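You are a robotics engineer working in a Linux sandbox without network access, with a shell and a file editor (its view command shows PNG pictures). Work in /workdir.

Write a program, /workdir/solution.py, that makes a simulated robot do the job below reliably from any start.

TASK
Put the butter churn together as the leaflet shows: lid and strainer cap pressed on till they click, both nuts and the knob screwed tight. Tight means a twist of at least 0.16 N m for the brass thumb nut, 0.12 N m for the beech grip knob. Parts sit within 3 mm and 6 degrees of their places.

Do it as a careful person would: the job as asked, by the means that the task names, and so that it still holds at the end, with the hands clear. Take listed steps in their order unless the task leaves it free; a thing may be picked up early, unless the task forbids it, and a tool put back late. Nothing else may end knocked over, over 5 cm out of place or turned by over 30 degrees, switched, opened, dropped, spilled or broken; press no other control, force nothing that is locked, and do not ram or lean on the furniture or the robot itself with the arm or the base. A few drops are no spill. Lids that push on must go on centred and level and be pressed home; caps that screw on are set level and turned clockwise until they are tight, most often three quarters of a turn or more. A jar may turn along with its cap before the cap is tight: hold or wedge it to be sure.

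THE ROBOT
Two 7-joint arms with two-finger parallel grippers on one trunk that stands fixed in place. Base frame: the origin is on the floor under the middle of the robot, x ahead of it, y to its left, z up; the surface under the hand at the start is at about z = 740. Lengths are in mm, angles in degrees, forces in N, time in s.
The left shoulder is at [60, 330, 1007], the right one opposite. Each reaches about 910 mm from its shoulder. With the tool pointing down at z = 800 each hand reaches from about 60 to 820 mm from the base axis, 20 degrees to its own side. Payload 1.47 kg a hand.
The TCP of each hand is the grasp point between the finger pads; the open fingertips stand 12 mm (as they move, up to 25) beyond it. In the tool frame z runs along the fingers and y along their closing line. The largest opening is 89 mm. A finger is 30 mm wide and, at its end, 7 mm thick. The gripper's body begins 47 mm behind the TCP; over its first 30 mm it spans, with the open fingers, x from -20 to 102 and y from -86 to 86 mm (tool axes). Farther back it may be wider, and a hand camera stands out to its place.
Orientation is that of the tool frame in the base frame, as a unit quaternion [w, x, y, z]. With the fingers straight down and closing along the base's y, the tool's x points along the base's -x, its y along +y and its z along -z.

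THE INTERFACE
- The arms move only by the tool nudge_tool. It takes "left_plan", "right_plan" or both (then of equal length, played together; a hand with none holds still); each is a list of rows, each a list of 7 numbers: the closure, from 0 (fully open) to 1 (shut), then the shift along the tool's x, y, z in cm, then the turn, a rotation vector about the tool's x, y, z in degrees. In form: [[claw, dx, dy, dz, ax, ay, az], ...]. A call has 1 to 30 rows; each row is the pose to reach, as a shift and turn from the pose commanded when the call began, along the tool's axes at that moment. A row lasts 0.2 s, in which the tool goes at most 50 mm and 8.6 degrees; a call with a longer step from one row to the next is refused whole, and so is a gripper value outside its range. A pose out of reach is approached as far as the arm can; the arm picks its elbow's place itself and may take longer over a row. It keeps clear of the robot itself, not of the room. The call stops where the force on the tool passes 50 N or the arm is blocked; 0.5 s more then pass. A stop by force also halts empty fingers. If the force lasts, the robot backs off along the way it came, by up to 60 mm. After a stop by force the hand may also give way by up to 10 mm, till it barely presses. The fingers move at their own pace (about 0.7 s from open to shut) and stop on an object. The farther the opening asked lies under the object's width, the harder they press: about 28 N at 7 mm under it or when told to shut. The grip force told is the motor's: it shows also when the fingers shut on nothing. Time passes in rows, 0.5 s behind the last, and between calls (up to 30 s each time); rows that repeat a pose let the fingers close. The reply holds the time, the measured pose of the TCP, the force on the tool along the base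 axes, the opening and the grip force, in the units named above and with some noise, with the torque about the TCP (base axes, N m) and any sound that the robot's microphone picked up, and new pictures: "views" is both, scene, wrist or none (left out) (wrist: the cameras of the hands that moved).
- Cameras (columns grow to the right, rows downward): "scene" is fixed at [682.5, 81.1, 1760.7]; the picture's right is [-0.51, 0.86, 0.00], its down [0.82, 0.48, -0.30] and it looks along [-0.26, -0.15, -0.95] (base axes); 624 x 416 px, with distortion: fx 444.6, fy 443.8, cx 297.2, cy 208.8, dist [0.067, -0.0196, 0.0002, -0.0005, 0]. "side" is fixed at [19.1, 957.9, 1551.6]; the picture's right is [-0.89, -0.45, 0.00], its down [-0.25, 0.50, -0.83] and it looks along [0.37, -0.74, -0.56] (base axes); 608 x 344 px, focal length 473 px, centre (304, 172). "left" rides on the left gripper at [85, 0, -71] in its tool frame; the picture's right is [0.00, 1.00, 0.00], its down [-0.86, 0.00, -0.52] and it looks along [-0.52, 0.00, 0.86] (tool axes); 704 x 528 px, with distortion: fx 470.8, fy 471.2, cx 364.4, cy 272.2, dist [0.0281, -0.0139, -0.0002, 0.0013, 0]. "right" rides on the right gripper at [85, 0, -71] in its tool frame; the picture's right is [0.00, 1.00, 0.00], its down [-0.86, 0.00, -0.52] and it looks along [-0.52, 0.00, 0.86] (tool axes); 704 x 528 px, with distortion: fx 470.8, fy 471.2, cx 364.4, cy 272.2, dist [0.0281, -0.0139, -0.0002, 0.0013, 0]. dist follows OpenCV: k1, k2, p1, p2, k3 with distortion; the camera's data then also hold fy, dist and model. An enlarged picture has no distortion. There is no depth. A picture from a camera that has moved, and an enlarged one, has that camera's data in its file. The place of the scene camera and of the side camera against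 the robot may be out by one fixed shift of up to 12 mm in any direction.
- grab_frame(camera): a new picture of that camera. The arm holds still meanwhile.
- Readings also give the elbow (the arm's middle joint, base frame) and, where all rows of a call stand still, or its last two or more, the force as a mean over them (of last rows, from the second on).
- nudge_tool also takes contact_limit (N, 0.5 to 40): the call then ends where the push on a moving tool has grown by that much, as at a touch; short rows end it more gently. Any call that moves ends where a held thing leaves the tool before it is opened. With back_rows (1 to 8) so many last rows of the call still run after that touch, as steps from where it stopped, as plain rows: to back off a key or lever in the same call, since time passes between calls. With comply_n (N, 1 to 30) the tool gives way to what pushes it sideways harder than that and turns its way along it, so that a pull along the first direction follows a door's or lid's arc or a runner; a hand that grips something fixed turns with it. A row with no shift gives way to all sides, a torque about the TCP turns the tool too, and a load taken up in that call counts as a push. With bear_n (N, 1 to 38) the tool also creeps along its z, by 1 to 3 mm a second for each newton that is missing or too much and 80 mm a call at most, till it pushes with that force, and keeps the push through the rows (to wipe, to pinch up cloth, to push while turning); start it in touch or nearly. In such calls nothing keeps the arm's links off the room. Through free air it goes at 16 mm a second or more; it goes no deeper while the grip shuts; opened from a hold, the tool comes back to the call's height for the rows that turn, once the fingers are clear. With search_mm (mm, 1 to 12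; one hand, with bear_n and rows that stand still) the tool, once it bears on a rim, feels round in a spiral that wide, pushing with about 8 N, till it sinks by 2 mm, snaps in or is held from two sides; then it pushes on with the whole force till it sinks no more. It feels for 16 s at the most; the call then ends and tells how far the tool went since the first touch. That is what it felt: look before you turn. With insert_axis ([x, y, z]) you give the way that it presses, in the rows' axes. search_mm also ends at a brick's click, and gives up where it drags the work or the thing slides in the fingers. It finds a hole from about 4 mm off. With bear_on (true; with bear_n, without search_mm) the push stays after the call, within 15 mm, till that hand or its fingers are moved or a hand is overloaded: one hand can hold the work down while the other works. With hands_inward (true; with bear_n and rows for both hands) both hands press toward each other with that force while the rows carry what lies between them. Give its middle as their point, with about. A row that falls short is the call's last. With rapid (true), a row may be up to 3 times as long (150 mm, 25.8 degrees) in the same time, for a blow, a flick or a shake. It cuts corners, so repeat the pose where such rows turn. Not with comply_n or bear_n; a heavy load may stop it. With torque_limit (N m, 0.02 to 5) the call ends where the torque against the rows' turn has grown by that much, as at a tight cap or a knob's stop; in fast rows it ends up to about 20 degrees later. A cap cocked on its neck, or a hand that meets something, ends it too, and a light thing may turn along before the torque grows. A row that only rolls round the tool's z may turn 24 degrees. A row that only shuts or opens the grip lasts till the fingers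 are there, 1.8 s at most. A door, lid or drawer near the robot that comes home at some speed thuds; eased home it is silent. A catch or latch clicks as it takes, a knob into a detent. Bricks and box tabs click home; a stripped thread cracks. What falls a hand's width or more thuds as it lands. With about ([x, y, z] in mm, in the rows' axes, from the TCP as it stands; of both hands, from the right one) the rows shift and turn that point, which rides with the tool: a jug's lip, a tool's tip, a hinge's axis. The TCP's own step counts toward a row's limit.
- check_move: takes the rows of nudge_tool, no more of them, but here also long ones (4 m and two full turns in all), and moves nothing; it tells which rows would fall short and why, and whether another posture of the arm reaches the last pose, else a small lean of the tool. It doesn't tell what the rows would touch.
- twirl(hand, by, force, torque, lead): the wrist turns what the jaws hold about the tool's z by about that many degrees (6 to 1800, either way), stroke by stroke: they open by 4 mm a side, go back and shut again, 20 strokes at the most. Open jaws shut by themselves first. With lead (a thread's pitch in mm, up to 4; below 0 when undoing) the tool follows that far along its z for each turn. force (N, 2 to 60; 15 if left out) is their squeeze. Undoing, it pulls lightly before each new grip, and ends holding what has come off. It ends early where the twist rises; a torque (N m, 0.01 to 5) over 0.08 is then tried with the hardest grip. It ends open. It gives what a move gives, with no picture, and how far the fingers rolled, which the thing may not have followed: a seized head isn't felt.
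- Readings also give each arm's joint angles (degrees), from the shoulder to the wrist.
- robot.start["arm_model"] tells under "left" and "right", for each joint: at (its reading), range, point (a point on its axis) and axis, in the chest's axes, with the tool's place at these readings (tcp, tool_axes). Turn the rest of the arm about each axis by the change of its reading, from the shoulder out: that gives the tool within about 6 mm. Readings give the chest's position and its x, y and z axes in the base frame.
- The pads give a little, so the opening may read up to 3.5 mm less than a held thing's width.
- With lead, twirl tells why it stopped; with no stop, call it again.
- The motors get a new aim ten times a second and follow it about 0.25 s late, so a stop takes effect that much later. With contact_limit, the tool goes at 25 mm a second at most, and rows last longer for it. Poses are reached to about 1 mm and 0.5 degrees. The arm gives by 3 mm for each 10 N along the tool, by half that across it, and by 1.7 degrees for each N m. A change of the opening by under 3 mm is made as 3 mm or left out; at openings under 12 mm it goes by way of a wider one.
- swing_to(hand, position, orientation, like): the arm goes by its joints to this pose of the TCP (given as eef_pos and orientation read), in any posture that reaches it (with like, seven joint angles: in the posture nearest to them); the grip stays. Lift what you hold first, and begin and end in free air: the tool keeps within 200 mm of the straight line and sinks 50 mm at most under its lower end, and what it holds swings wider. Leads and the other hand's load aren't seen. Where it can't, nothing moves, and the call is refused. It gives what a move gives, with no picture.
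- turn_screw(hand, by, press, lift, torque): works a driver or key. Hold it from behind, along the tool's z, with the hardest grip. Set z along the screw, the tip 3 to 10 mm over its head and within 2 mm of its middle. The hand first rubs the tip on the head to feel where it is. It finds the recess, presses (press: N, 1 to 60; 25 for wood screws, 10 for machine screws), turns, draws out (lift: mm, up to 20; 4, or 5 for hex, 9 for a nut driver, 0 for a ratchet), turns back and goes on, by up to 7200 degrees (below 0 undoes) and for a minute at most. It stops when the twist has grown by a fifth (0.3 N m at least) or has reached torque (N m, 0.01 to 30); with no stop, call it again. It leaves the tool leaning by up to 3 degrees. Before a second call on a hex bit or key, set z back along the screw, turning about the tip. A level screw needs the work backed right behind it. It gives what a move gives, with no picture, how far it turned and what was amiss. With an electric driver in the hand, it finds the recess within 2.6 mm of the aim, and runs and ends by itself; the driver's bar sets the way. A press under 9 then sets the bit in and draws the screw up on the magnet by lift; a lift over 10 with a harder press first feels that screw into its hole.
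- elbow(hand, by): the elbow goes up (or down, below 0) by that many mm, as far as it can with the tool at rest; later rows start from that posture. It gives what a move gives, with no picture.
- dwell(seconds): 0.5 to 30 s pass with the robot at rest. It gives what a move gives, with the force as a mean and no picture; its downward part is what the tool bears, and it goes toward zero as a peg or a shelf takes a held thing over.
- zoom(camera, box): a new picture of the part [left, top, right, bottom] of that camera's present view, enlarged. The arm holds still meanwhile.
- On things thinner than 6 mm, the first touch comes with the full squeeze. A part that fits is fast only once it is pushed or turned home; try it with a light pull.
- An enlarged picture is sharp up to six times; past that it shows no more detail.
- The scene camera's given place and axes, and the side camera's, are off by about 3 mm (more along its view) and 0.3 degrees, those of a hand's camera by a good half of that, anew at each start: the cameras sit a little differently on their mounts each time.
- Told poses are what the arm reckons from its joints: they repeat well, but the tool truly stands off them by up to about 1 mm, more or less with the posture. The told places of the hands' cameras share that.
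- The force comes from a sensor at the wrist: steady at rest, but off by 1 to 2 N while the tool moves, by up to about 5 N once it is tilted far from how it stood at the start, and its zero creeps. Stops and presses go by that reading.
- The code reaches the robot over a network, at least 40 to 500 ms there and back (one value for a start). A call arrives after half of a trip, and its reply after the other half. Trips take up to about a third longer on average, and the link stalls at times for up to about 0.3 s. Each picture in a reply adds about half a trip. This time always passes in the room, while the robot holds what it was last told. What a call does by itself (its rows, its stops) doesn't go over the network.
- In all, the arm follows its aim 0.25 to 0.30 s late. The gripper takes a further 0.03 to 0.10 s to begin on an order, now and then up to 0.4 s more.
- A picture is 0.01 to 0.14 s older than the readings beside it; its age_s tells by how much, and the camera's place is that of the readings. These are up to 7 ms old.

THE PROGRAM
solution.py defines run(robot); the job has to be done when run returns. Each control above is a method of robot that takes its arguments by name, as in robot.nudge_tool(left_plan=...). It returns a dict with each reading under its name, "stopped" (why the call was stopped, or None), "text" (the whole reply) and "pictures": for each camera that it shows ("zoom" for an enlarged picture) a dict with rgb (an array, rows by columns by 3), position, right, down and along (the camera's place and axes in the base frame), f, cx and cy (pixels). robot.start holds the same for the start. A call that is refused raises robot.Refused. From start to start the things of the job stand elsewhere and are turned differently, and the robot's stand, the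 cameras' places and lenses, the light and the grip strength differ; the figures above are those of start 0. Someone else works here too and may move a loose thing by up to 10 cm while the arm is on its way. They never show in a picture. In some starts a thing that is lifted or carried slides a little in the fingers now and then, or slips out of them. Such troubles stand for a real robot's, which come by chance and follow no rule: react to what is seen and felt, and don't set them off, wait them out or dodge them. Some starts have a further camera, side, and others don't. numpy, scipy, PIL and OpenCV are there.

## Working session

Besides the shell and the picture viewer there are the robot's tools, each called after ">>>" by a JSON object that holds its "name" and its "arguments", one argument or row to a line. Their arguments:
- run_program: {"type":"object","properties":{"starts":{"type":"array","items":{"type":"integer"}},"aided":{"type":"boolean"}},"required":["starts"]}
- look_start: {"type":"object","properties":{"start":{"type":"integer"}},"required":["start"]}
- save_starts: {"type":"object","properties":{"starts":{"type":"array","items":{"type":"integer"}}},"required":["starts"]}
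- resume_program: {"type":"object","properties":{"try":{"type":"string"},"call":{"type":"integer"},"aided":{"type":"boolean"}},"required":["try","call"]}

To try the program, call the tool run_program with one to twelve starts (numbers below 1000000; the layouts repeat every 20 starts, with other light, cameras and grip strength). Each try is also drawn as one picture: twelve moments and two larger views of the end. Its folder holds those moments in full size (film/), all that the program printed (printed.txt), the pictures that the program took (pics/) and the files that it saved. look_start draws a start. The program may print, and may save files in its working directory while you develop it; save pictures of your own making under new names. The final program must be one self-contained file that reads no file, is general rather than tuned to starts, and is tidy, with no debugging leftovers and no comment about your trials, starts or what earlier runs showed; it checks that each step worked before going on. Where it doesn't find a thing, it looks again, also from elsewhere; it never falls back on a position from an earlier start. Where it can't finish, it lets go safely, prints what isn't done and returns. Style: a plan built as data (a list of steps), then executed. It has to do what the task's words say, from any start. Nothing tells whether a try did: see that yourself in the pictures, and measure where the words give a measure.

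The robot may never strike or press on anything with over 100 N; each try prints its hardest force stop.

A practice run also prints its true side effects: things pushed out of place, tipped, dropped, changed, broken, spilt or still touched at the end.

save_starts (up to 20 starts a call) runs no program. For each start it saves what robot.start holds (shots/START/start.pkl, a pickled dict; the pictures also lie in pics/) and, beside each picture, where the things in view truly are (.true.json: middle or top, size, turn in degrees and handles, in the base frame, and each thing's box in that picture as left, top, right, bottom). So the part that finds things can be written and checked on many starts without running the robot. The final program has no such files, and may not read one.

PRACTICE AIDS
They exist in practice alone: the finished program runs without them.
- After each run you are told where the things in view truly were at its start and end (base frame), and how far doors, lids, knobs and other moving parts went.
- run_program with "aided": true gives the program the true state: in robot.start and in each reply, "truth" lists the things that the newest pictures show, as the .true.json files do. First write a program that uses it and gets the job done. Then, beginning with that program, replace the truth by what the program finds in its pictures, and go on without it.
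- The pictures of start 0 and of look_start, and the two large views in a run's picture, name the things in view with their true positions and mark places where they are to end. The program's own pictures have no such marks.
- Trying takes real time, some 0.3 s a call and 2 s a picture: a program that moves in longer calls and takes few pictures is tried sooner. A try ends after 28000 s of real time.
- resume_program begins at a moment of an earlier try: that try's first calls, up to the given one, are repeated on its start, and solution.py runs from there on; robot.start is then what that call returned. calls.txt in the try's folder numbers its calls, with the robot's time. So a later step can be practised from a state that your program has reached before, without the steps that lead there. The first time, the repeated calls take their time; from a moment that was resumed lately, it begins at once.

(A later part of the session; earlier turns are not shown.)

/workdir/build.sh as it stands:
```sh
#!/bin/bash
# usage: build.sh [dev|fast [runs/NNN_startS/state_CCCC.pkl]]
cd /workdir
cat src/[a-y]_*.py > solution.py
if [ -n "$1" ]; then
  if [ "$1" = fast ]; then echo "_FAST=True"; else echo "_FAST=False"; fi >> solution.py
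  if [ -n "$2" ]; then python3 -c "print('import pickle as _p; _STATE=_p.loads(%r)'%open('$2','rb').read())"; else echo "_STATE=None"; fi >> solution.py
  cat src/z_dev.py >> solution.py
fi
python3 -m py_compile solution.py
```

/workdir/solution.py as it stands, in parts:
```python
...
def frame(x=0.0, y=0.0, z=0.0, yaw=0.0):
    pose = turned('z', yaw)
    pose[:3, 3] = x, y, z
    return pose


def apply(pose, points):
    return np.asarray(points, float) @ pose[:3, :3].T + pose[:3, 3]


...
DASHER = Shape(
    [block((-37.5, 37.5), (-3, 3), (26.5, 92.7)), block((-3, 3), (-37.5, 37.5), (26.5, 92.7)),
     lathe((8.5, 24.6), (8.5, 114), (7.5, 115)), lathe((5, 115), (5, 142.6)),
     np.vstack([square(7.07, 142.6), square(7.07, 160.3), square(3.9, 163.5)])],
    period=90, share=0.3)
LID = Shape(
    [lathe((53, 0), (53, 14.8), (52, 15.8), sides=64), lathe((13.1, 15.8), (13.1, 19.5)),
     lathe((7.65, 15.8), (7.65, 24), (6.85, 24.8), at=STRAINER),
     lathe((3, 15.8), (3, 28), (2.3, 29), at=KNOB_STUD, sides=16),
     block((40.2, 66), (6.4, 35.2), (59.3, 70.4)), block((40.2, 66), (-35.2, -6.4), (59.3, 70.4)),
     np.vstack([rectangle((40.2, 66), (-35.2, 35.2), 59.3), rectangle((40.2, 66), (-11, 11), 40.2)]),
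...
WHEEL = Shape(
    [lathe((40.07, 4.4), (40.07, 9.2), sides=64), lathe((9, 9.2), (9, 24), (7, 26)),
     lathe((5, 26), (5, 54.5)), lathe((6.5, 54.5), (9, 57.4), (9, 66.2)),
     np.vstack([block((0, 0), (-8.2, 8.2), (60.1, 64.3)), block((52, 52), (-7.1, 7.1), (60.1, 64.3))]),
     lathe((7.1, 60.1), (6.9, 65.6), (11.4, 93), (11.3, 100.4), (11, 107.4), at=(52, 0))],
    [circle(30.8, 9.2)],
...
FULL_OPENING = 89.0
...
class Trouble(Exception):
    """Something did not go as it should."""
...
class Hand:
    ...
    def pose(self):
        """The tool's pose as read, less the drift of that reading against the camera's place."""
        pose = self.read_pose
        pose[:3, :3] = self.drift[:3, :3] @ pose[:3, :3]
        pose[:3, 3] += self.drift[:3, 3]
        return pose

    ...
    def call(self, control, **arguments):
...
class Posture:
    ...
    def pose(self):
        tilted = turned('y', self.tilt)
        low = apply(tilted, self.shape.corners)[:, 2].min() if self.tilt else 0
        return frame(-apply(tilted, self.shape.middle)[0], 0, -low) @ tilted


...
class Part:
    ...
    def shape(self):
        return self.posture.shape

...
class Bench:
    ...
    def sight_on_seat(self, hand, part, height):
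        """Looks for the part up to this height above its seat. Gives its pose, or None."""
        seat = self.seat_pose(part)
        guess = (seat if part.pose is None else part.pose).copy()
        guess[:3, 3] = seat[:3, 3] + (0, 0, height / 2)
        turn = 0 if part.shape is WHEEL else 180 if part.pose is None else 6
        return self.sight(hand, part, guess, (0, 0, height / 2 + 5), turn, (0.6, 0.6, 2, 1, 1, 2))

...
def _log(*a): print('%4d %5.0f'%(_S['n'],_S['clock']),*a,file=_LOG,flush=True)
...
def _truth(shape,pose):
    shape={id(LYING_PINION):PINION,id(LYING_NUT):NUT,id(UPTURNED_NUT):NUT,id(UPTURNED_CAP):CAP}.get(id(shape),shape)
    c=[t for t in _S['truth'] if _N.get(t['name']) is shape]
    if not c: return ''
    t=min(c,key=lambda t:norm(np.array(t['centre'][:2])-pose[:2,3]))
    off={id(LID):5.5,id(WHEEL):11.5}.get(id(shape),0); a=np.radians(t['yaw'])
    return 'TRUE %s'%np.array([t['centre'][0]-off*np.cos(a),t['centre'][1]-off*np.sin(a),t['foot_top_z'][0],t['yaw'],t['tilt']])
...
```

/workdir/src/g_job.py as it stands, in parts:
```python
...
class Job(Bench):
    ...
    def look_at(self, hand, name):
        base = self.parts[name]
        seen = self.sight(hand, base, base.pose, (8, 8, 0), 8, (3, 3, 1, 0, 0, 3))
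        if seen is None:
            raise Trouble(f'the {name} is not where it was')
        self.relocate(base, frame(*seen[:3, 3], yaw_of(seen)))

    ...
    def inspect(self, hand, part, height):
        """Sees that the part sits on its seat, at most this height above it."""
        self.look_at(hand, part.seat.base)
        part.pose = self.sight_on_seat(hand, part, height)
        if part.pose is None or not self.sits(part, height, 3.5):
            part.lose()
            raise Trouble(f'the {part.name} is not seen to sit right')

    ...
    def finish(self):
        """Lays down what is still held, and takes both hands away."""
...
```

View /tmp/m.png

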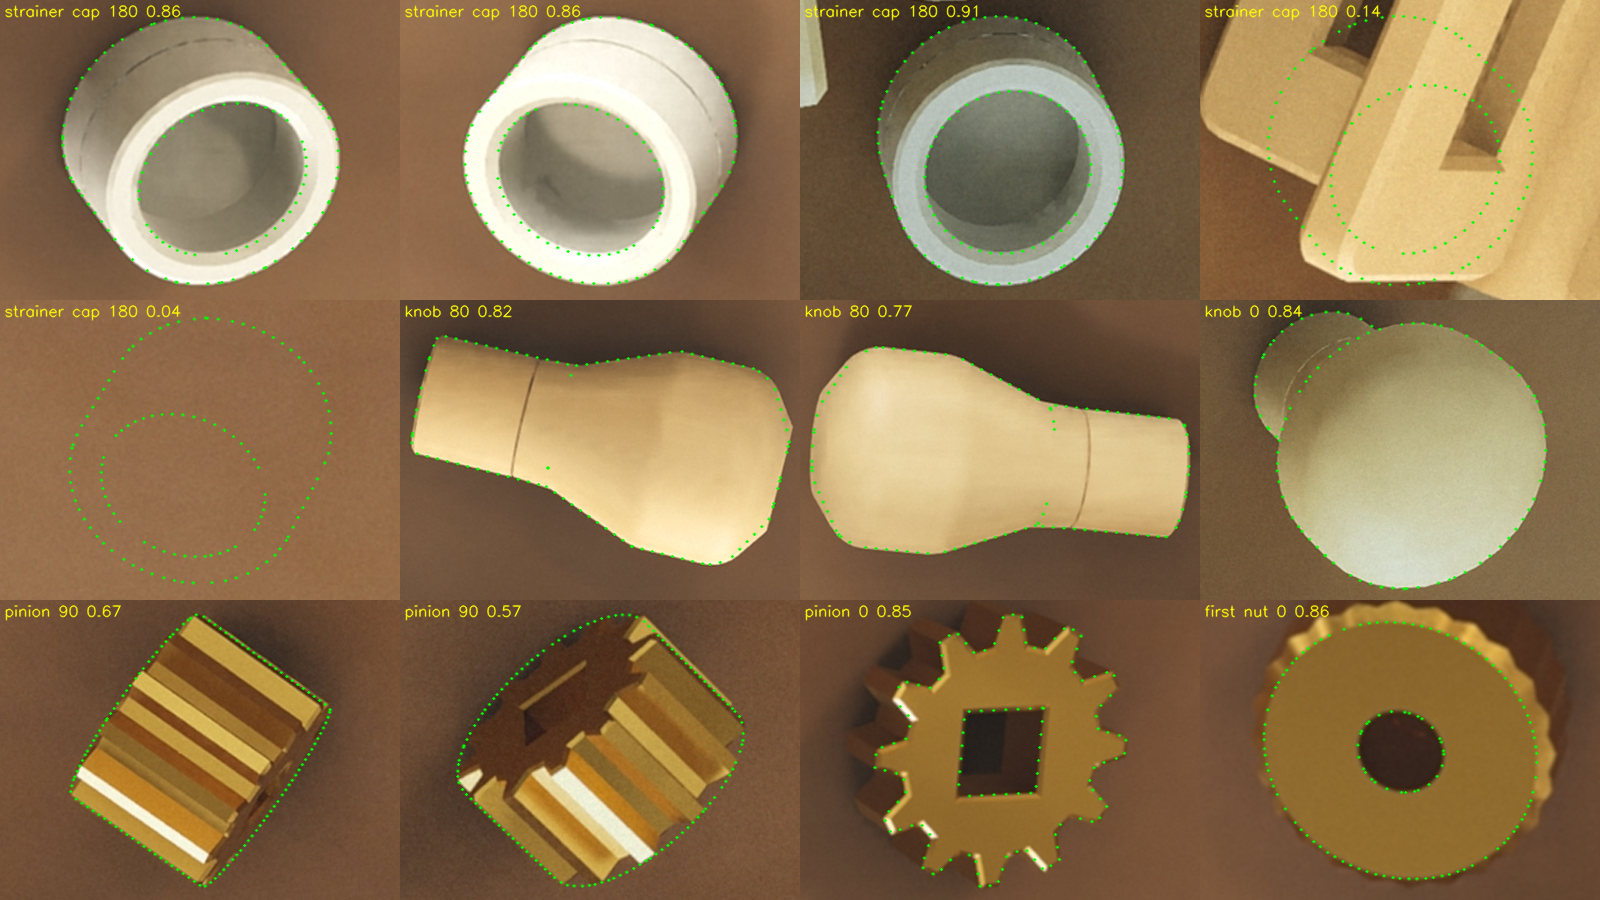

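```bash
cd /workdir && python3 - <<'E'
s=open('src/g_job.py').read()
s=s.replace("""        self.look_at(hand, part.seat.base)
        part.pose = self.sight_on_seat(hand, part, height)
""","""        if part.shape is not LID:  # the lid hides its base
            self.look_at(hand, part.seat.base)
        part.pose = self.sight_on_seat(hand, part, height)
""")
open('src/g_job.py','w').write(s)
E
cat > /tmp/exp21.py <<'E'

import random as _rnd
_rnd.seed()
_TODO={n:_rnd.randint(4,24) for n in _DROPS}
_play=Hand.play
def _p2(self,rows,**o):
    part=self.load
    if part and part.name in _TODO and self.grasp.mounts:
        k=_TODO[part.name]; _TODO[part.name]-=len(rows)
        if _TODO[part.name]<=0:
            del _TODO[part.name]
            _play(self,rows[:max(k,1)],**o)
            low=apply(self.pose@self.grip,part.shape.corners)[:,2].min()
            lean=_rnd.choice([0,25,45]) if low>830 and part.shape not in (LID,DASHER,WHEEL) else 0
            st=self.stance
            if lean: _play(self,[[0,0,0,0,-lean*j/7,0] for j in range(1,8)])
            self.load=None; w=self.opening; self.closure=1-(w+8)/FULL_OPENING; _play(self,[[0]*6]*2); self.closure=1.0
            _play(self,[[0,0,0,0,lean*j/7,0] for j in range(1,8)]); self.load=part
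            self.call('grab_frame',camera='scene')
            _log('INJECT',part.name,'lean',lean,'low %.0f'%low,st,_truth(part.shape,frame(*st[:3])))
            raise Trouble(f'the {part.name} slipped out of the fingers')
    return _play(self,rows,**o)
Hand.play=_p2
_co=Job.carry_out
def _co2(self,*a):
    if not _co(self,*a):
        _log('GIVEUP',a[1:]); self.finish()
    return True
Job.carry_out=_co2
E
./build.sh fast && echo "_DROPS=('washer','pinion','first nut','second nut','strainer cap','knob')" >> solution.py && cat /tmp/exp21.py >> solution.py && python3 -m py_compile solution.py
```

```text
(no output)
```

>>> {"name": "run_program", "arguments": {
  "starts": [0,1,2,4,5,6],
  "aided": true
}}

```text
start 0: the program ran to its end; ended at 4282 s after 4315 calls; force stops 0; side effects: ch nut1 on the floor; picture: runs/041_start0/film.png
truly, at the start (base frame, mm): glass churn jar middle [532.0, 14.0, 811.0], turned -103.0 degrees; beech dasher middle [439.0, 204.0, 828.0], turned -76.0 degrees; brass washer middle [582.0, -298.0, 755.0], turned -59.0 degrees; brass pinion middle [453.0, -189.0, 748.0], turned -87.0 degrees; crank wheel middle [615.0, -184.0, 795.0], turned -106.0 degrees; red bearing bar middle [382.0, -248.0, 749.0], turned 28.0 degrees; red churn lid middle [594.0, 211.0, 786.0], turned -90.0 degrees; brass thumb nut middle [522.0, -236.0, 748.0], turned -106.0 degrees; brass thumb nut middle [462.0, -284.0, 748.0], turned -97.0 degrees; white strainer cap middle [469.0, 339.0, 748.0], turned -98.0 degrees; beech grip knob middle [574.0, 337.0, 768.0], turned -126.0 degrees; washer rest middle [582.0, -298.0, 747.0], turned -59.0 degrees; dasher block middle [439.0, 204.0, 753.0], turned -96.0 degrees
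truly, at the end (base frame, mm): 
Trouble: the washer slipped out of the fingers.
Trouble: the washer is not found.
Trouble: there is no room to take the washer.
Trouble: there is no room to take the washer.
Trouble: there is no room to take the washer.
Trouble: the pinion slipped out of the fingers.
Trouble: the pinion is not between the fingers.
Trouble: the pinion is not between the fingers.
Trouble: the pinion cannot be made out from above.
Trouble: there is no room to take the pinion.
Trouble: the first nut slipped out of the fingers.
Trouble: there is no room to take the first nut.
Trouble: there is no room to take the first nut.
Trouble: there is no room to take the first nut.
Trouble: there is no room to take the first nut.
Trouble: the second nut slipped out of the fingers.
Trouble: the second nut is not found.
Trouble: the second nut cannot be made out from above.
Trouble: the second nut cannot be made out from above.
Trouble: the second nut cannot be made out from above.
Trouble: the strainer cap slipped out of the fingers.
Trouble: the knob slipped out of the fingers.
Trouble: the knob cannot be made out from above.
Trouble: the knob does not go onto its seat.
Trouble: the lid is not found.
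Trouble: the lid is not found.
The churn is put together.

start 1: the program crashed; ended at 852 s after 622 calls; force stops 0; side effects: none; picture: runs/041_start1/film.png
truly, at the start (base frame, mm): glass churn jar middle [523.0, 17.0, 811.0], turned -96.0 degrees; beech dasher middle [462.0, 158.0, 828.0], turned -48.0 degrees; brass washer middle [533.0, -271.0, 755.0], turned -84.0 degrees; brass pinion middle [439.0, -171.0, 748.0], turned -114.0 degrees; crank wheel middle [526.0, -146.0, 795.0], turned -94.0 degrees; red bearing bar middle [376.0, -124.0, 749.0], turned 33.0 degrees; red churn lid middle [628.0, 283.0, 786.0], turned -89.0 degrees; brass thumb nut middle [586.0, -245.0, 748.0], turned -108.0 degrees; brass thumb nut middle [526.0, -330.0, 748.0], turned -101.0 degrees; white strainer cap middle [378.0, 260.0, 748.0], turned -63.0 degrees; beech grip knob middle [510.0, 333.0, 768.0], turned -97.0 degrees; dasher block middle [462.0, 158.0, 753.0], turned -68.0 degrees; washer rest middle [533.0, -271.0, 747.0], turned -84.0 degrees; leaflet middle [765.0, -37.0, 873.0], turned -91.0 degrees
truly, at the end (base frame, mm): 
Trouble: the washer slipped out of the fingers.
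Trouble: the washer cannot be made out from above.
Trouble: there is no room to take the washer.
Trouble: there is no room to take the washer.
Trouble: there is no room to take the washer.
Trouble: the pinion slipped out of the fingers.
Trouble: the first nut slipped out of the fingers.
Trouble: the second nut slipped out of the fingers.
Traceback (most recent call last):
  File "solution.py", line 1372, in run
    while steps and job.carry_out(*steps[0]):
                    ~~~~~~~~~~~~~^^^^^^^^^^^
  File "solution.py", line 1513, in _co2
    if not _co(self,*a):
           ~~~^^^^^^^^^
  File "solution.py", line 1315, in carry_out
    self.take_stock(hand)
    ~~~~~~~~~~~~~~~^^^^^^
  File "solution.py", line 941, in take_stock
    missing = self.find(hand, [churn, *sorted(loose, key=lambda part: part.pose is None)])
  File "solution.py", line 933, in find
    parts = [part for part in parts if not self.spot(hand, part, view)]
                                           ~~~~~~~~~^^^^^^^^^^^^^^^^^^
  File "solution.py", line 923, in spot
    return any(self.identify(hand, part, place) for place in self.places(part, view))
  File "solution.py", line 923, in <genexpr>
    return any(self.identify(hand, part, place) for place in self.places(part, view))
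               ~~~~~~~~~~~~~^^^^^^^^^^^^^^^^^^^
  File "solution.py", line 1451, in _idf2
    _log('  found' if r else '  none ',part.name,' '.join('%.2f'%x for x in _S['rec']),_show(part.pose if r else place),_truth(part.shape,place) if r else ''); return r
                                                                                       ~~~~~^^^^^^^^^^^^^^^^^^^^^^^^^^^
  File "solution.py", line 1393, in _show
    def _show(p): return None if p is None else np.array([*p[:3,3],yaw_of(p),tilt_of(p)])
                                                                             ~~~~~~~^^^
  File "solution.py", line 39, in tilt_of
    return math.degrees(math.acos(min(1.0, pose[2, 2])))
                        ~~~~~~~~~^^^^^^^^^^^^^^^^^^^^^^
ValueError: math domain error

start 2: the program ran to its end; ended at 2184 s after 1779 calls; force stops 0; side effects: none; picture: runs/041_start2/film.png
truly, at the start (base frame, mm): glass churn jar middle [510.0, 39.0, 811.0], turned -95.0 degrees; beech dasher middle [493.0, 227.0, 828.0], turned -95.0 degrees; brass washer middle [694.0, -306.0, 755.0], turned -67.0 degrees; brass pinion middle [479.0, -148.0, 748.0], turned -83.0 degrees; crank wheel middle [610.0, -161.0, 795.0], turned -94.0 degrees; red bearing bar middle [382.0, -207.0, 749.0], turned 14.0 degrees; red churn lid middle [628.0, 244.0, 786.0], turned -91.0 degrees; brass thumb nut middle [450.0, -292.0, 748.0], turned -107.0 degrees; brass thumb nut middle [475.0, -341.0, 748.0], turned -61.0 degrees; white strainer cap middle [558.0, 362.0, 748.0], turned -72.0 degrees; beech grip knob middle [387.0, 365.0, 768.0], turned -94.0 degrees; dasher block middle [493.0, 227.0, 753.0], turned -115.0 degrees
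truly, at the end (base frame, mm): glass churn jar middle [510.0, 39.0, 811.0], turned -95.0 degrees; beech dasher middle [511.0, 39.0, 830.0], turned -88.0 degrees; brass washer middle [510.0, 39.0, 892.0], turned -15.0 degrees; brass pinion middle [511.0, 39.0, 901.0], turned -94.0 degrees; crank wheel middle [513.0, -29.0, 925.0], turned 179.0 degrees; red bearing bar middle [513.0, -14.0, 951.0], turned -88.0 degrees; red churn lid middle [511.0, 34.0, 917.0], turned -87.0 degrees; brass thumb nut middle [113.0, -136.0, 57.0], turned 90.0 degrees; brass thumb nut middle [570.0, -300.0, 752.0], turned -134.0 degrees; white strainer cap middle [475.0, 51.0, 895.0], turned 60.0 degrees; beech grip knob middle [441.0, 300.0, 768.0], turned -156.0 degrees; dasher block middle [493.0, 228.0, 753.0], turned -115.0 degrees
Trouble: the washer slipped out of the fingers.
Trouble: the pinion slipped out of the fingers.
Trouble: the first nut slipped out of the fingers.
Trouble: swing_to was refused: it found no way there; nothing moved.
Trouble: the first nut is not found.
Trouble: the first nut is not found.
Trouble: the first nut is not found.
Trouble: the second nut slipped out of the fingers.
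Trouble: there is no room to take the second nut.
Trouble: there is no room to take the second nut.
Trouble: there is no room to take the second nut.
Trouble: there is no room to take the second nut.
Trouble: the strainer cap slipped out of the fingers.
Trouble: the knob slipped out of the fingers.
Trouble: swing_to was refused: it found no way there; nothing moved.
Trouble: swing_to was refused: it found no way there; nothing moved.
Trouble: swing_to was refused: it found no way there; nothing moved.
Trouble: swing_to was refused: it found no way there; nothing moved.
The churn is put together.

start 4: the program crashed; ended at 1194 s after 976 calls; force stops 0; side effects: none; picture: runs/041_start4/film.png
truly, at the start (base frame, mm): glass churn jar middle [481.0, 15.0, 811.0], turned -92.0 degrees; beech dasher middle [383.0, 223.0, 828.0], turned -80.0 degrees; brass washer middle [607.0, -257.0, 755.0], turned -105.0 degrees; brass pinion middle [456.0, -95.0, 748.0], turned -99.0 degrees; crank wheel middle [565.0, -127.0, 795.0], turned -112.0 degrees; red bearing bar middle [388.0, -164.0, 749.0], turned 15.0 degrees; red churn lid middle [625.0, 304.0, 786.0], turned -90.0 degrees; brass thumb nut middle [465.0, -250.0, 748.0], turned -98.0 degrees; brass thumb nut middle [399.0, -326.0, 748.0], turned -115.0 degrees; white strainer cap middle [505.0, 296.0, 748.0], turned -119.0 degrees; beech grip knob middle [406.0, 329.0, 768.0], turned -86.0 degrees; dasher block middle [383.0, 223.0, 753.0], turned -100.0 degrees; washer rest middle [607.0, -257.0, 747.0], turned -105.0 degrees
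truly, at the end (base frame, mm): glass churn jar middle [480.0, 15.0, 811.0], turned -94.0 degrees; beech dasher middle [480.0, 15.0, 830.0], turned -93.0 degrees; brass washer middle [586.0, -174.0, 741.0], turned 152.0 degrees; brass pinion middle [480.0, 15.0, 901.0], turned 177.0 degrees; crank wheel middle [476.0, -52.0, 925.0], turned 12.0 degrees; red bearing bar middle [477.0, -38.0, 951.0], turned -94.0 degrees; red churn lid middle [479.0, 11.0, 917.0], turned -94.0 degrees; brass thumb nut middle [397.0, -29.0, 752.0], turned -61.0 degrees; brass thumb nut middle [500.0, -39.0, 966.0], turned -142.0 degrees; white strainer cap middle [672.0, 593.0, 748.0], turned -125.0 degrees; beech grip knob middle [406.0, 329.0, 768.0], turned -86.0 degrees; leaflet middle [788.0, 9.0, 873.0], turned -85.0 degrees; washer rest middle [607.0, -257.0, 747.0], turned -105.0 degrees; dasher block middle [382.0, 223.0, 753.0], turned -100.0 degrees
above.
Trouble: the strainer cap cannot be made out from above.
Traceback (most recent call last):
  File "solution.py", line 1372, in run
    while steps and job.carry_out(*steps[0]):
                    ~~~~~~~~~~~~~^^^^^^^^^^^
  File "solution.py", line 1513, in _co2
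    if not _co(self,*a):
           ~~~^^^^^^^^^
  File "solution.py", line 1316, in carry_out
    action(self, subject, *details)
    ~~~~~~^^^^^^^^^^^^^^^^^^^^^^^^^
  File "solution.py", line 1471, in w
    _log('STEP',f.__name__,a); _save(self,index); return f(self,*a)
                                                         ~^^^^^^^^^
  File "solution.py", line 1234, in put_on
    self.take(hand, part)
    ~~~~~~~~~^^^^^^^^^^^^
  File "solution.py", line 1037, in take
    grasp, way = self.hover(hand, part)
                 ~~~~~~~~~~^^^^^^^^^^^^
  File "solution.py", line 1017, in hover
    self.take_stock(hand)
    ~~~~~~~~~~~~~~~^^^^^^
  File "solution.py", line 941, in take_stock
    missing = self.find(hand, [churn, *sorted(loose, key=lambda part: part.pose is None)])
  File "solution.py", line 933, in find
    parts = [part for part in parts if not self.spot(hand, part, view)]
                                           ~~~~~~~~~^^^^^^^^^^^^^^^^^^
  File "solution.py", line 923, in spot
    return any(self.identify(hand, part, place) for place in self.places(part, view))
  File "solution.py", line 923, in <genexpr>
    return any(self.identify(hand, part, place) for place in self.places(part, view))
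               ~~~~~~~~~~~~~^^^^^^^^^^^^^^^^^^^
  File "solution.py", line 1451, in _idf2
    _log('  found' if r else '  none ',part.name,' '.join('%.2f'%x for x in _S['rec']),_show(part.pose if r else place),_truth(part.shape,place) if r else ''); return r
                                                                                       ~~~~~^^^^^^^^^^^^^^^^^^^^^^^^^^^
  File "solution.py", line 1393, in _show
    def _show(p): return None if p is None else np.array([*p[:3,3],yaw_of(p),tilt_of(p)])
                                                                             ~~~~~~~^^^
  File "solution.py", line 39, in tilt_of
    return math.degrees(math.acos(min(1.0, pose[2, 2])))
                        ~~~~~~~~~^^^^^^^^^^^^^^^^^^^^^^
ValueError: math domain error

start 5: the program crashed; ended at 554 s after 361 calls; force stops 0; side effects: none; picture: runs/041_start5/film.png
truly, at the start (base frame, mm): glass churn jar middle [462.0, 33.0, 811.0], turned -92.0 degrees; beech dasher middle [443.0, 157.0, 828.0], turned -76.0 degrees; brass washer middle [616.0, -301.0, 755.0], turned -98.0 degrees; brass pinion middle [393.0, -83.0, 748.0], turned -101.0 degrees; crank wheel middle [628.0, -144.0, 795.0], turned -68.0 degrees; red bearing bar middle [533.0, -142.0, 749.0], turned 15.0 degrees; red churn lid middle [596.0, 242.0, 786.0], turned -98.0 degrees; brass thumb nut middle [449.0, -193.0, 748.0], turned -96.0 degrees; brass thumb nut middle [528.0, -256.0, 748.0], turned -117.0 degrees; white strainer cap middle [429.0, 301.0, 748.0], turned -107.0 degrees; beech grip knob middle [603.0, 363.0, 768.0], turned -81.0 degrees; dasher block middle [443.0, 157.0, 753.0], turned -96.0 degrees
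truly, at the end (base frame, mm): 
Trouble: the washer slipped out of the fingers.
Trouble: there is no room to take the washer.
Trouble: there is no room to take the washer.
Trouble: there is no room to take the washer.
Trouble: there is no room to take the washer.
Trouble: the pinion slipped out of the fingers.
Trouble: something is in the way of the right hand.
Trouble: the first nut slipped out of the fingers.
Traceback (most recent call last):
  File "solution.py", line 1372, in run
    while steps and job.carry_out(*steps[0]):
                    ~~~~~~~~~~~~~^^^^^^^^^^^
  File "solution.py", line 1513, in _co2
    if not _co(self,*a):
           ~~~^^^^^^^^^
  File "solution.py", line 1316, in carry_out
    action(self, subject, *details)
    ~~~~~~^^^^^^^^^^^^^^^^^^^^^^^^^
  File "solution.py", line 1471, in w
    _log('STEP',f.__name__,a); _save(self,index); return f(self,*a)
                                                         ~^^^^^^^^^
  File "solution.py", line 1234, in put_on
    self.take(hand, part)
    ~~~~~~~~~^^^^^^^^^^^^
  File "solution.py", line 1037, in take
    grasp, way = self.hover(hand, part)
                 ~~~~~~~~~~^^^^^^^^^^^^
  File "solution.py", line 1029, in hover
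    elif not self.identify(hand, part, place, [part.view]):
             ~~~~~~~~~~~~~^^^^^^^^^^^^^^^^^^^^^^^^^^^^^^^^
  File "solution.py", line 1451, in _idf2
    _log('  found' if r else '  none ',part.name,' '.join('%.2f'%x for x in _S['rec']),_show(part.pose if r else place),_truth(part.shape,place) if r else ''); return r
                                                                                       ~~~~~^^^^^^^^^^^^^^^^^^^^^^^^^^^
  File "solution.py", line 1393, in _show
    def _show(p): return None if p is None else np.array([*p[:3,3],yaw_of(p),tilt_of(p)])
                                                                             ~~~~~~~^^^
  File "solution.py", line 39, in tilt_of
    return math.degrees(math.acos(min(1.0, pose[2, 2])))
                        ~~~~~~~~~^^^^^^^^^^^^^^^^^^^^^^
ValueError: math domain error

start 6: the program ran to its end; ended at 3271 s after 2631 calls; force stops 0; side effects: none; picture: runs/041_start6/film.png
truly, at the start (base frame, mm): glass churn jar middle [522.0, -12.0, 811.0], turned -74.0 degrees; beech dasher middle [412.0, 182.0, 828.0], turned -34.0 degrees; brass washer middle [737.0, -295.0, 755.0], turned -80.0 degrees; brass pinion middle [402.0, -29.0, 748.0], turned -63.0 degrees; crank wheel middle [620.0, -201.0, 795.0], turned -75.0 degrees; red bearing bar middle [384.0, -225.0, 749.0], turned 21.0 degrees; red churn lid middle [611.0, 233.0, 786.0], turned -115.0 degrees; brass thumb nut middle [386.0, -156.0, 748.0], turned -62.0 degrees; brass thumb nut middle [543.0, -350.0, 748.0], turned -126.0 degrees; white strainer cap middle [436.0, 360.0, 748.0], turned -103.0 degrees; beech grip knob middle [584.0, 373.0, 768.0], turned -66.0 degrees; dasher block middle [412.0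, 182.0, 753.0], turned -54.0 degrees; washer rest middle [737.0, -295.0, 747.0], turned -80.0 degrees
truly, at the end (base frame, mm): glass churn jar middle [524.0, -14.0, 811.0], turned -74.0 degrees; beech dasher middle [523.0, -14.0, 830.0], turned 0.0 degrees; brass washer middle [731.0, -263.0, 745.0], turned -81.0 degrees; brass pinion middle [3.0, 230.0, 57.0], turned 117.0 degrees; crank wheel middle [524.0, -81.0, 925.0], turned -179.0 degrees; red bearing bar middle [525.0, -66.0, 951.0], turned 91.0 degrees; red churn lid middle [524.0, -19.0, 917.0], turned -89.0 degrees; brass thumb nut middle [500.0, -67.0, 966.0], turned -31.0 degrees; brass thumb nut middle [548.0, -67.0, 966.0], turned -32.0 degrees; white strainer cap middle [488.0, 0.0, 895.0], turned -87.0 degrees; beech grip knob middle [606.0, 209.0, 768.0], turned -72.0 degrees; dasher block middle [411.0, 182.0, 753.0], turned -54.0 degrees
Trouble: the washer slipped out of the fingers.
Trouble: there is no room to take the washer.
Trouble: there is no room to take the washer.
Trouble: there is no room to take the washer.
Trouble: there is no room to take the washer.
Trouble: the pinion slipped out of the fingers.
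Trouble: there is no room to take the pinion.
Trouble: the pinion is not found.
Trouble: the pinion is not found.
Trouble: there is no room to take the pinion.
Trouble: the first nut slipped out of the fingers.
Trouble: the second nut slipped out of the fingers.
Trouble: the second nut is not between the fingers.
Trouble: the strainer cap slipped out of the fingers.
Trouble: the strainer cap cannot be made out from above.
Trouble: swing_to was refused: it found no way there; nothing moved.
Trouble: swing_to was refused: it found no way there; nothing moved.
Trouble: swing_to was refused: it found no way there; nothing moved.
Trouble: the knob slipped out of the fingers.
Trouble: the knob cannot be made out from above.
Trouble: the knob cannot be made out from above.
Trouble: the knob cannot be made out from above.
Trouble: the knob cannot be made out from above.
The churn is put together.
```

```bash
cd /workdir && cat > lr <<'E'
#!/bin/bash
# lr RUN from to [width]: log lines between two call numbers, without routine stops
./lg $1 400 | awk -v a=$2 -v b=$3 '$1>=a && $1<=b' | grep -v "touch\[\]" | sed 's/ 0\. \]/]/g; s/ 0\.\]/]/g' | cut -c1-${4:-150}
E
chmod +x lr; grep -h INJECT runs/041*/log.txt | sed 's/  */ /g; s/\[ /[/g' | cut -c1-170; for s in 0 1 5 6; do echo == $s; n=$(grep "INJECT washer" runs/041_start$s/log.txt | awk '{print $1}'); ./lr 041_start$s $n $((n+75)) | grep -i -E "washer|PRINT" | head -16; done
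```

```text
 126 210 INJECT washer lean 45 low 956 [579.2 -300.3 977.8 -309. 0.2] TRUE [564. -296. 743. 4. 90.]
 616 697 INJECT pinion lean 25 low 988 [466.6 -155.2 1017.9 -147.1 -0.1] TRUE [356. -202. 737. -170. 90.]
 890 1075 INJECT first nut lean 0 low 1006 [516.8 -100.8 1039.2 -223.6 -14.7] TRUE [562. -67. 738. -5. 90.]
1255 1412 INJECT second nut lean 25 low 1003 [490.2 -212.6 1032.9 -158. 0.3] TRUE [562. -67. 738. -5. 90.]
3808 3585 INJECT strainer cap lean 25 low 1003 [487.3 124.2 1033.7 233.5 0.1] TRUE [469. 339. 740. -98. 0.]
3892 3715 INJECT knob lean 0 low 999 [556.2 174. 1054.8 219.4 0.4] TRUE [574. 337. 740. -126. 0.]
 119 194 INJECT washer lean 0 low 817 [532.6 -271.1 839.9 -173.7 0.3] TRUE [537. -300. 739. 77. 157.]
 370 498 INJECT pinion lean 0 low 987 [476.5 -85.5 1017.3 -52.1 -0.1] TRUE [475. -89. 740. -143. 0.]
 488 690 INJECT first nut lean 0 low 771 [579.8 -245.5 803.5 -182.4 15.1] TRUE [585. -245. 740. -107. 0.]
 584 818 INJECT second nut lean 0 low 1006 [539.7 -157.2 1035.4 -141.3 0.1] TRUE [500. -37. 958. 1. 0.]
 120 206 INJECT washer lean 25 low 990 [649.9 -225.1 1012.4 -146.6 -0.3] TRUE [656. -232. 740. -142. 180.]
 191 303 INJECT pinion lean 45 low 989 [477.5 -147.6 1018. -173. 0. ] TRUE [356. -150. 740. -92. 0.]
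 304 498 INJECT first nut lean 25 low 1005 [478.7 -92.4 1035.4 -137.7 0.1] TRUE [475. -341. 740. -61. 0.]
1319 1521 INJECT second nut lean 45 low 1007 [530.1 -47.5 1036.3 -174.3 -0.2] TRUE [570. -300. 735. -134. 90.]
1491 1710 INJECT strainer cap lean 0 low 771 [558.2 362.8 800.9 149.5 0.4] TRUE [568. 379. 740. -75. 0.]
1570 1834 INJECT knob lean 0 low 1002 [430. 273. 1058.1 189.5 0.3] TRUE [414. 308. 729. -2. 80.]
 123 200 INJECT washer lean 0 low 991 [577.5 -189.6 1012.7 -205.5 0. ] TRUE [586. -174. 740. 152. 180.]
 212 292 INJECT pinion lean 0 low 990 [461.9 -85.4 1021.8 -226.4 -15.2] TRUE [464. -62. 740. -76. 0.]
 347 504 INJECT first nut lean 45 low 993 [451.9 -35.3 1022.1 -184.1 -0.1] TRUE [340. -27. 740. -57. 180.]
 453 629 INJECT second nut lean 0 low 1007 [502.3 -38.2 1035.7 -184.1 0.7] TRUE [500. -39. 958. -142. 0.]
 483 673 INJECT strainer cap lean 0 low 1003 [507.4 295.6 1033.7 150.9 -0.2] TRUE [672. 593. 740. -125. 0.]
 119 204 INJECT washer lean 25 low 991 [510.1 -67.2 1013. -153.5 -0.1] TRUE [616. -301. 754. -98. 0.]
 192 285 INJECT pinion lean 45 low 991 [397.5 -89.5 1023.8 -251.4 -15.3] TRUE [393. -83. 740. -101. 0.]
 332 521 INJECT first nut lean 25 low 1006 [437.7 -18.4 1035.4 -182. 0.6] TRUE [449. -193. 740. -96. 0.]
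 123 205 INJECT washer lean 0 low 900 [737.6 -295.1 921.9 -169.6 0. ] TRUE [731. -263. 740. -81. 18.]
 278 369 INJECT pinion lean 25 low 990 [476.3 -14.8 1023.3 -102.3 -14.7] TRUE [3. 230. 41. 117. 90.]
1098 1416 INJECT first nut lean 0 low 887 [387.7 -156. 914.9 -182.1 0.3] TRUE [394. -172. 740. 27. 90.]
1320 1662 INJECT second nut lean 25 low 1007 [550.6 -100. 1036.7 -175.2 -0.3] TRUE [500. -66. 958. -30. 0.]
1740 2054 INJECT strainer cap lean 0 low 887 [436.2 358.5 917.4 150.9 0. ] TRUE [511. 485. 738. 5. 97.]
2163 2654 INJECT knob lean 25 low 1002 [559.5 195. 1058.5 209.8 0.3] TRUE [578. 196. 728. -158. 81.]
== 0
 126 210 INJECT washer lean 45 low 956 [579.2 -300.3 977.8 -309. 0.2] TRUE [564. -296. 743. 4. 90.]
 126 210 PRINT Trouble: the washer slipped out of the fingers.
 144 231 MISS washer 0.23 [531.5 14.7 887.8 -87.7 0.3] TRUE [564. -296. 743. 3. 90.]
 145 231 none washer 0.19 [580.8 -297.7 754.8 121.7] 
 146 231 none washer 0.27 [497.4 28.7 886.7] 
 147 231 none washer 0.28 [495.4 34.7 886.7] 
 148 231 none washer 0.18 [578.8 -315.7 746.8] 
 149 231 none washer 0.19 [574.8 -277.7 746.8] 
 150 231 none washer 0.00 [590. 136. 740. 0.] 
 155 246 MISS washer 0.33 [531.5 14.6 887.3 -87.7 0.2] TRUE [564. -296. 743. 3. 90.]
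 156 246 none washer 0.17 [580.8 -297.7 754.8 121.7] 
 157 246 none washer 0.20 [493.4 26.7 886.7] 
 158 246 none washer 0.22 [495.4 32.7 886.7] 
 159 246 none washer 0.14 [405.8 173.4 766.] 
 160 246 none washer 0.14 [411.8 169.4 766.] 
 161 246 none washer 0.17 [582.8 -281.7 746.8] 
== 1
 119 194 INJECT washer lean 0 low 817 [532.6 -271.1 839.9 -173.7 0.3] TRUE [537. -300. 739. 77. 157.]
 119 194 PRINT Trouble: the washer slipped out of the fingers.
 137 212 MISS washer 0.26 [523.9 18.7 887.9 -88.4 0.4] TRUE [537. -300. 739. 77. 157.]
 138 212 none washer 0.15 [534. -269.9 754.6 96.3] 
 139 212 none washer 0.24 [489.9 32.6 886.4] 
 140 212 none washer 0.15 [500.8 140.6 765.8] 
 141 212 none washer 0.18 [442.8 120.6 765.8] 
 142 212 none washer 0.17 [518. -253.9 746.6] 
 143 212 none washer 0.45 [540. -300. 740. 0.] 
 144 212 none washer 0.00 [582. 138. 740. 0.] 
 149 228 MISS washer 0.32 [523.3 18.3 888.5 -88.4 0.3] TRUE [537. -300. 739. 77. 157.]
 150 228 none washer 0.14 [534. -269.9 754.6 96.3] 
 151 228 none washer 0.27 [483.9 32.6 886.4] 
 152 228 none washer 0.27 [481.9 38.6 886.4] 
 153 228 none washer 0.18 [422.8 174.6 765.8] 
 154 228 found washer 0.69 [386.6 145.1 740.] TRUE [537. -300. 739. 77. 157.]
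== 5
 119 204 INJECT washer lean 25 low 991 [510.1 -67.2 1013. -153.5 -0.1] TRUE [616. -301. 754. -98.]
 119 204 PRINT Trouble: the washer slipped out of the fingers.
 135 218 MISS washer 0.29 [462.2 33.2 889.6 -91.8 0.1] TRUE [616. -301. 754. -98.]
 136 218 none washer 0.12 [614.8 -301.1 754.8 81.7] 
 137 218 none washer 0.00 [490.4 7. 887.] 
 138 218 none washer 0.16 [472.4 49. 887.] 
 139 218 none washer 0.00 [474.5 132.3 765.9] 
 140 218 none washer 0.16 [602.8 -283.1 746.8] 
 141 218 none washer 0.15 [624.8 -287.1 746.8] 
 142 218 found washer 0.59 [505.2 -71.5 739.9 0.1] TRUE [616. -301. 754. -98.]
 142 218 STEP put_on ('washer',)
 142 218 choose washer tilt 0 grasp 3 (120, 0) -0.5
 142 218 PRINT Trouble: there is no room to take the washer.
 150 230 found washer 0.58 [505.3 -71.5 739.8 0.2] TRUE [616. -301. 754. -98.]
 153 230 STEP put_on ('washer',)
 153 230 choose washer tilt 0 grasp 3 (120, 0) -0.4
== 6
 123 205 INJECT washer lean 0 low 900 [737.6 -295.1 921.9 -169.6] TRUE [731. -263. 740. -81. 18.]
 123 205 PRINT Trouble: the washer slipped out of the fingers.
 140 221 MISS washer 0.29 [523.6 -12.2 888.6 -88.5 0.3] 
 141 221 none washer 0.27 [737.1 -295.7 754.5 99.8] 
 142 221 none washer 0.20 [489.4 2. 886.7] 
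 143 221 none washer 0.17 [725.1 -313.7 746.5] 
 144 221 none washer 0.16 [731.1 -311.7 746.5] 
 145 221 none washer 0.00 [580. 94. 740. 0.] 
 150 236 MISS washer 0.17 [523.1 -12.3 890.9 -88.5 0.3] 
 151 236 none washer 0.00 [737.1 -295.7 754.5 99.8] 
 152 236 none washer 0.20 [487.4 2. 886.7] 
 153 236 none washer 0.18 [497.4 -6. 886.7] 
 154 236 none washer 0.19 [419.9 174.8 766.4] 
 155 236 none washer 0.17 [377.9 184.8 766.4] 
 156 236 none washer 0.00 [392. 102. 740. 0.] 
 160 244 MISS washer 0.00 [523.3 -12. 885.5 -88.5 0.3] TRUE [731. -263. 740. -81. 18.]
```

```bash
cd /workdir && ./lr 041_start4 123 212 | grep -E "found washer|choose|PRINT" | head -5; echo; ./lr 041_start2 1319 1490 | grep -E "found second|choose|PRINT|free" | head -8; echo; ./lr 041_start2 1570 1779 | grep -E "found knob|choose|PRINT|free|swing|SHORT" | head -16; echo; ./lr 041_start6 2163 2631 | grep -E "found knob|choose|PRINT|free|swing|SHORT|none knob 0.[4-9]" | head -24
```

```text
 123 200 PRINT Trouble: the washer slipped out of the fingers.
 159 230 found washer 0.64 [587.2 -173.6 739.9 -0.] TRUE [586. -174. 740. 152. 180.]
 159 230 choose washer tilt 0 grasp 2 (180, 0) -4.5
 159 230 PRINT Trouble: there is no room to take the washer.
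 169 243 found washer 0.58 [588.8 -174.1 739.9] TRUE [586. -174. 740. 152. 180.]

1319 1521 PRINT Trouble: the second nut slipped out of the fingers.
1392 1573 found second nut 0.63 0.28 0.41 [317.4 227.3 740. 0.1] TRUE [113. -136. 41. 90. 90.]
1392 1573 choose second nut tilt 0 grasp 0 (210, 0) 18.0
1417 1602 found second nut 0.54 0.00 0.40 [733.2 215.9 740. 0.1] TRUE [570. -300. 735. -134. 90.]
1417 1602 choose second nut tilt 0 grasp 0 None -inf
1417 1602 PRINT Trouble: there is no room to take the second nut.
1442 1627 found second nut 0.55 0.00 0.44 [732.5 215.9 740.] TRUE [570. -300. 735. -134. 90.]
1442 1627 choose second nut tilt 0 grasp 0 None -inf

1570 1834 PRINT Trouble: the knob slipped out of the fingers.
1591 1846 found knob 0.25 0.79 [424.2 281.3 749. 111. 80. ] TRUE [414. 308. 729. -2. 80.]
1591 1846 choose knob tilt 80 grasp 0 (180, -25) 18.0
1595 1869 found knob 0.10 0.52 [423.9 283.3 748.7 112.6 80. ] TRUE [414. 308. 729. -2. 80.]
1601 1882 free_spot [422.5 300.3 792.8 181.7 55. ]
1611 1908 SHORT left goal [390 190 1130 0 0] at [386.9 209.1 1119.5 32.8 9.8] J [3. 11. 15. 80. -175. -95. 51.] clock: 1908.4 | left_eef_pos: [387.2, 
1626 1912 found knob 0.86 0.23 [434.7 305.3 740.2 0.4] TRUE [436. 304. 740. -154.]
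1626 1912 choose knob tilt 0 grasp 0 (150, 0) 18.0
1629 1929 found knob 0.70 0.15 [434.5 304.6 740.4 1.] TRUE [436. 304. 740. -154.]
1636 1943 SHORT left goal [519.3 73.6 1056.3 272.4 0.1] at [466.6 219.3 1054.6 196.4 0.6] J [62. 44. -88. 82. -136. -94. 175.] clock: 1943.2 | left_ee
1637 1944 PRINT Trouble: swing_to was refused: it found no way there; nothing moved.
1644 1954 free_spot [439.9 300.1 795.1 149.6 0.1]
1667 1983 found knob 0.85 0.24 [439.1 300.5 740.2 -0.2] TRUE [440. 300. 740. -155.]
1667 1983 choose knob tilt 0 grasp 0 (150, 0) 18.0
1670 2000 found knob 0.67 0.16 [439.3 300. 739.8 0.2] TRUE [440. 300. 740. -155.]
1677 2014 SHORT left goal [519.4 72.9 1055.9 272.6 0.1] at [468.6 215.7 1054. 196.1 0.6] J [61. 44. -88. 81. -136. -94. 176.] clock: 2014.5 | left_eef

2163 2654 PRINT Trouble: the knob slipped out of the fingers.
2185 2666 found knob 0.13 0.81 [573.5 223.9 749.1 -79. 80. ] TRUE [578. 196. 728. -158. 81.]
2185 2666 choose knob tilt 80 grasp 0 (180, -25) 13.9
2211 2696 found knob 0.12 0.81 [573.6 223.8 749.1 -79.1 80. ] TRUE [578. 196. 728. -158. 81.]
2211 2696 choose knob tilt 80 grasp 0 (180, -25) 13.9
2234 2727 found knob 0.13 0.81 [573.6 223.6 749.1 -79. 80. ] TRUE [578. 196. 728. -158. 81.]
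2234 2727 choose knob tilt 80 grasp 0 (180, -25) 13.8
2259 2758 found knob 0.14 0.81 [573.4 223.7 749.1 -79.1 80. ] TRUE [578. 196. 728. -158. 81.]
2259 2758 choose knob tilt 80 grasp 0 (180, -25) 13.8
2262 2777 PRINT Trouble: the knob cannot be made out from above.
2289 2792 found knob 0.12 0.81 [573.7 223.5 749.1 -79. 80. ] TRUE [578. 196. 728. -158. 81.]
2289 2792 choose knob tilt 80 grasp 0 (180, -25) 13.8
2313 2824 found knob 0.13 0.81 [573.4 223.9 749.1 -79.1 80. ] TRUE [578. 196. 728. -158. 81.]
2313 2824 choose knob tilt 80 grasp 0 (180, -25) 13.8
2339 2854 found knob 0.13 0.82 [573.3 223.9 749.1 -79.1 80. ] TRUE [578. 196. 728. -158. 81.]
2339 2854 choose knob tilt 80 grasp 0 (180, -25) 13.7
2365 2884 found knob 0.16 0.81 [573.5 223.6 749.1 -79.1 80. ] TRUE [578. 196. 728. -158. 81.]
2365 2884 choose knob tilt 80 grasp 0 (180, -25) 13.6
2368 2905 PRINT Trouble: the knob cannot be made out from above.
2392 2921 found knob 0.12 0.82 [573.1 223.9 749.1 -79.1 80. ] TRUE [578. 196. 728. -158. 81.]
2392 2921 choose knob tilt 80 grasp 0 (180, -25) 13.6
2419 2950 found knob 0.12 0.81 [573.3 223.7 749.1 -79. 80. ] TRUE [578. 196. 728. -158. 81.]
2419 2950 choose knob tilt 80 grasp 0 (180, -25) 13.7
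2446 2981 found knob 0.13 0.81 [573. 223.7 749.1 -79.1 80. ] TRUE [578. 196. 728. -158. 81.]
```

```bash
cd /workdir && ./lr 041_start0 616 890 | grep -E "found pinion|choose|PRINT|free|swing|SHORT|sight pinion|MISS pinion 0.[3-9]" | head -24; echo; ./lr 041_start4 347 453 | grep -E "found first|choose|PRINT|free|swing|SHORT|sight first" | head -24; echo;  ./lr 041_start5 192 332 | grep -E "found pinion|choose|PRINT|free|swing|SHORT|sight pin" | head
```

```text
 616 697 PRINT Trouble: the pinion slipped out of the fingers.
 648 711 found pinion 0.21 0.65 [354.3 -194. 752.1 -79.5 90. ] TRUE [356. -202. 737. -170. 90.]
 653 735 choose pinion tilt 90 grasp 1 (0, -25) 4.8
 656 742 found pinion 0.26 0.55 [354.3 -194. 752.5 -79.4 90. ] TRUE [356. -202. 737. -170. 90.]
 659 748 MISS pinion 0.44 [353.9 -194.3 752.2 -78.4 90. ] TRUE [356. -202. 737. -170. 90.]
 659 748 PRINT Trouble: the pinion is not between the fingers.
 680 763 found pinion 0.23 0.66 [357.4 -209.4 752.4 100.3 90. ] TRUE [356. -202. 737. -170. 90.]
 687 780 choose pinion tilt 90 grasp 0 (180, -25) 5.1
 690 787 found pinion 0.26 0.55 [357. -209.4 752.8 100.4 90. ] TRUE [356. -202. 737. -170. 90.]
 693 793 MISS pinion 0.43 [357.1 -209.8 752.4 101.1 90. ] TRUE [356. -202. 737. -170. 90.]
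 693 793 PRINT Trouble: the pinion is not between the fingers.
 702 810 right swing_to ['hand', 'position', 'orientation', 'like'] [] [390.1 -341. 1085.2 -159.9] F [-0.4 0.5 -0.8] w 43.7 J [37. -34. -28. 124. -15.
 717 816 found pinion 0.23 0.63 [357.5 -209.6 752.7 100.4 90. ] TRUE [356. -202. 737. -170. 90.]
 724 832 choose pinion tilt 90 grasp 0 (180, -25) 5.4
 727 839 found pinion 0.23 0.55 [354.3 -194.1 752.4 -79.7 90. ] TRUE [356. -202. 737. -170. 90.]
 727 839 choose pinion tilt 90 grasp 1 (0, -25) 5.1
 757 852 found pinion 0.22 0.65 [354.5 -193.9 752.1 -79.6 90. ] TRUE [356. -202. 737. -170. 90.]
 762 876 choose pinion tilt 90 grasp 1 (0, -25) 4.8
 765 884 found pinion 0.26 0.54 [356.9 -209.5 752.7 100.4 90. ] TRUE [356. -202. 737. -170. 90.]
 765 884 choose pinion tilt 90 grasp 0 (180, -25) 5.4
 767 886 PRINT Trouble: the pinion cannot be made out from above.
 776 905 right swing_to ['hand', 'position', 'orientation', 'like'] [] [389.8 -340.5 1085. -159.9 -0.1] F [-0.9 0.7 -1.1] w 62.3 J [37. -34. -28. 124.
 818 940 found pinion 0.11 0.52 [586.5 -285.8 760.4 121.4 90. ] TRUE [356. -202. 737. -170. 90.]
 818 940 choose pinion tilt 90 grasp 1 (0, -25) -2.0

 347 504 PRINT Trouble: the first nut slipped out of the fingers.
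 374 521 found first nut 0.63 0.67 0.47 [341.2 -27.3 755.8 -179.8 180. ] TRUE [340. -27. 740. -57. 180.]
 374 521 choose first nut tilt 180 grasp 0 (300, -20) 18.0
 377 537 found first nut 0.33 0.63 0.38 [340.6 -27.6 755.9 -179.7 180. ] TRUE [340. -27. 740. -57. 180.]
 380 543 sight first nut 0.80 [340.1 -26.9 756.8 -179.7 180. ] TRUE [340. -27. 740. -57. 180.]
 383 549 free_spot [382.4 -38.6 765. -149.7 57.2]
 413 575 found first nut 0.37 0.34 0.59 [391.1 -33.8 751.3 29.3 90. ] TRUE [397. -29. 737. -61. 90.]
 413 575 choose first nut tilt 90 grasp 1 (180, 25) -12.8
 413 575 PRINT Trouble: there is no room to take the first nut.
 420 588 found first nut 0.37 0.34 0.55 [391. -33.9 751.3 31.9 90. ] TRUE [397. -29. 737. -61. 90.]
 421 588 choose first nut tilt 90 grasp 1 (180, 25) -12.8
 421 588 PRINT Trouble: there is no room to take the first nut.
 428 593 found first nut 0.38 0.34 0.57 [391. -33.8 751.2 29.4 90. ] TRUE [397. -29. 737. -61. 90.]
 429 593 choose first nut tilt 90 grasp 1 (180, 25) -12.8
 429 593 PRINT Trouble: there is no room to take the first nut.
 436 599 found first nut 0.40 0.34 0.54 [391. -33.8 751.2 31.9 90. ] TRUE [397. -29. 737. -61. 90.]
 437 599 choose first nut tilt 90 grasp 1 (180, 25) -12.8
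 437 599 PRINT Trouble: there is no room to take the first nut.
 441 610 choose second nut tilt 0 grasp 0 (210, 0) 18.0
 453 629 PRINT Trouble: the second nut slipped out of the fingers.

 192 285 PRINT Trouble: the pinion slipped out of the fingers.
 218 303 found pinion 0.84 0.23 [431.2 -178. 740.1 -31.3] TRUE [393. -83. 740. -101.]
 218 303 choose pinion tilt 0 grasp 1 (180, 0) 7.8
 222 328 found pinion 0.74 0.33 [432.1 -177.5 738.2 -31.4] TRUE [393. -83. 740. -101.]
 225 334 sight pinion 0.87 [433.2 -178.1 740.3 -31.3] TRUE [393. -83. 740. -101.]
 241 361 sight pinion 0.94 [462. 35. 894. 87.8 0.5] TRUE [393. -83. 740. -101.]
 242 364 choose crank wheel tilt 0 grasp 0 (0, 0) 18.0
 249 379 PRINT Trouble: something is in the way of the right hand.
 265 393 choose crank wheel tilt 0 grasp 0 (0, 0) 18.0
 293 452 right swing_to ['hand', 'position', 'orientation', 'like'] [] [390. -338. 1085.7 -160.1 0.1] F [0.1 -0.3 0.4] w 24.8 J [37. -34. -28. 124. -1
```

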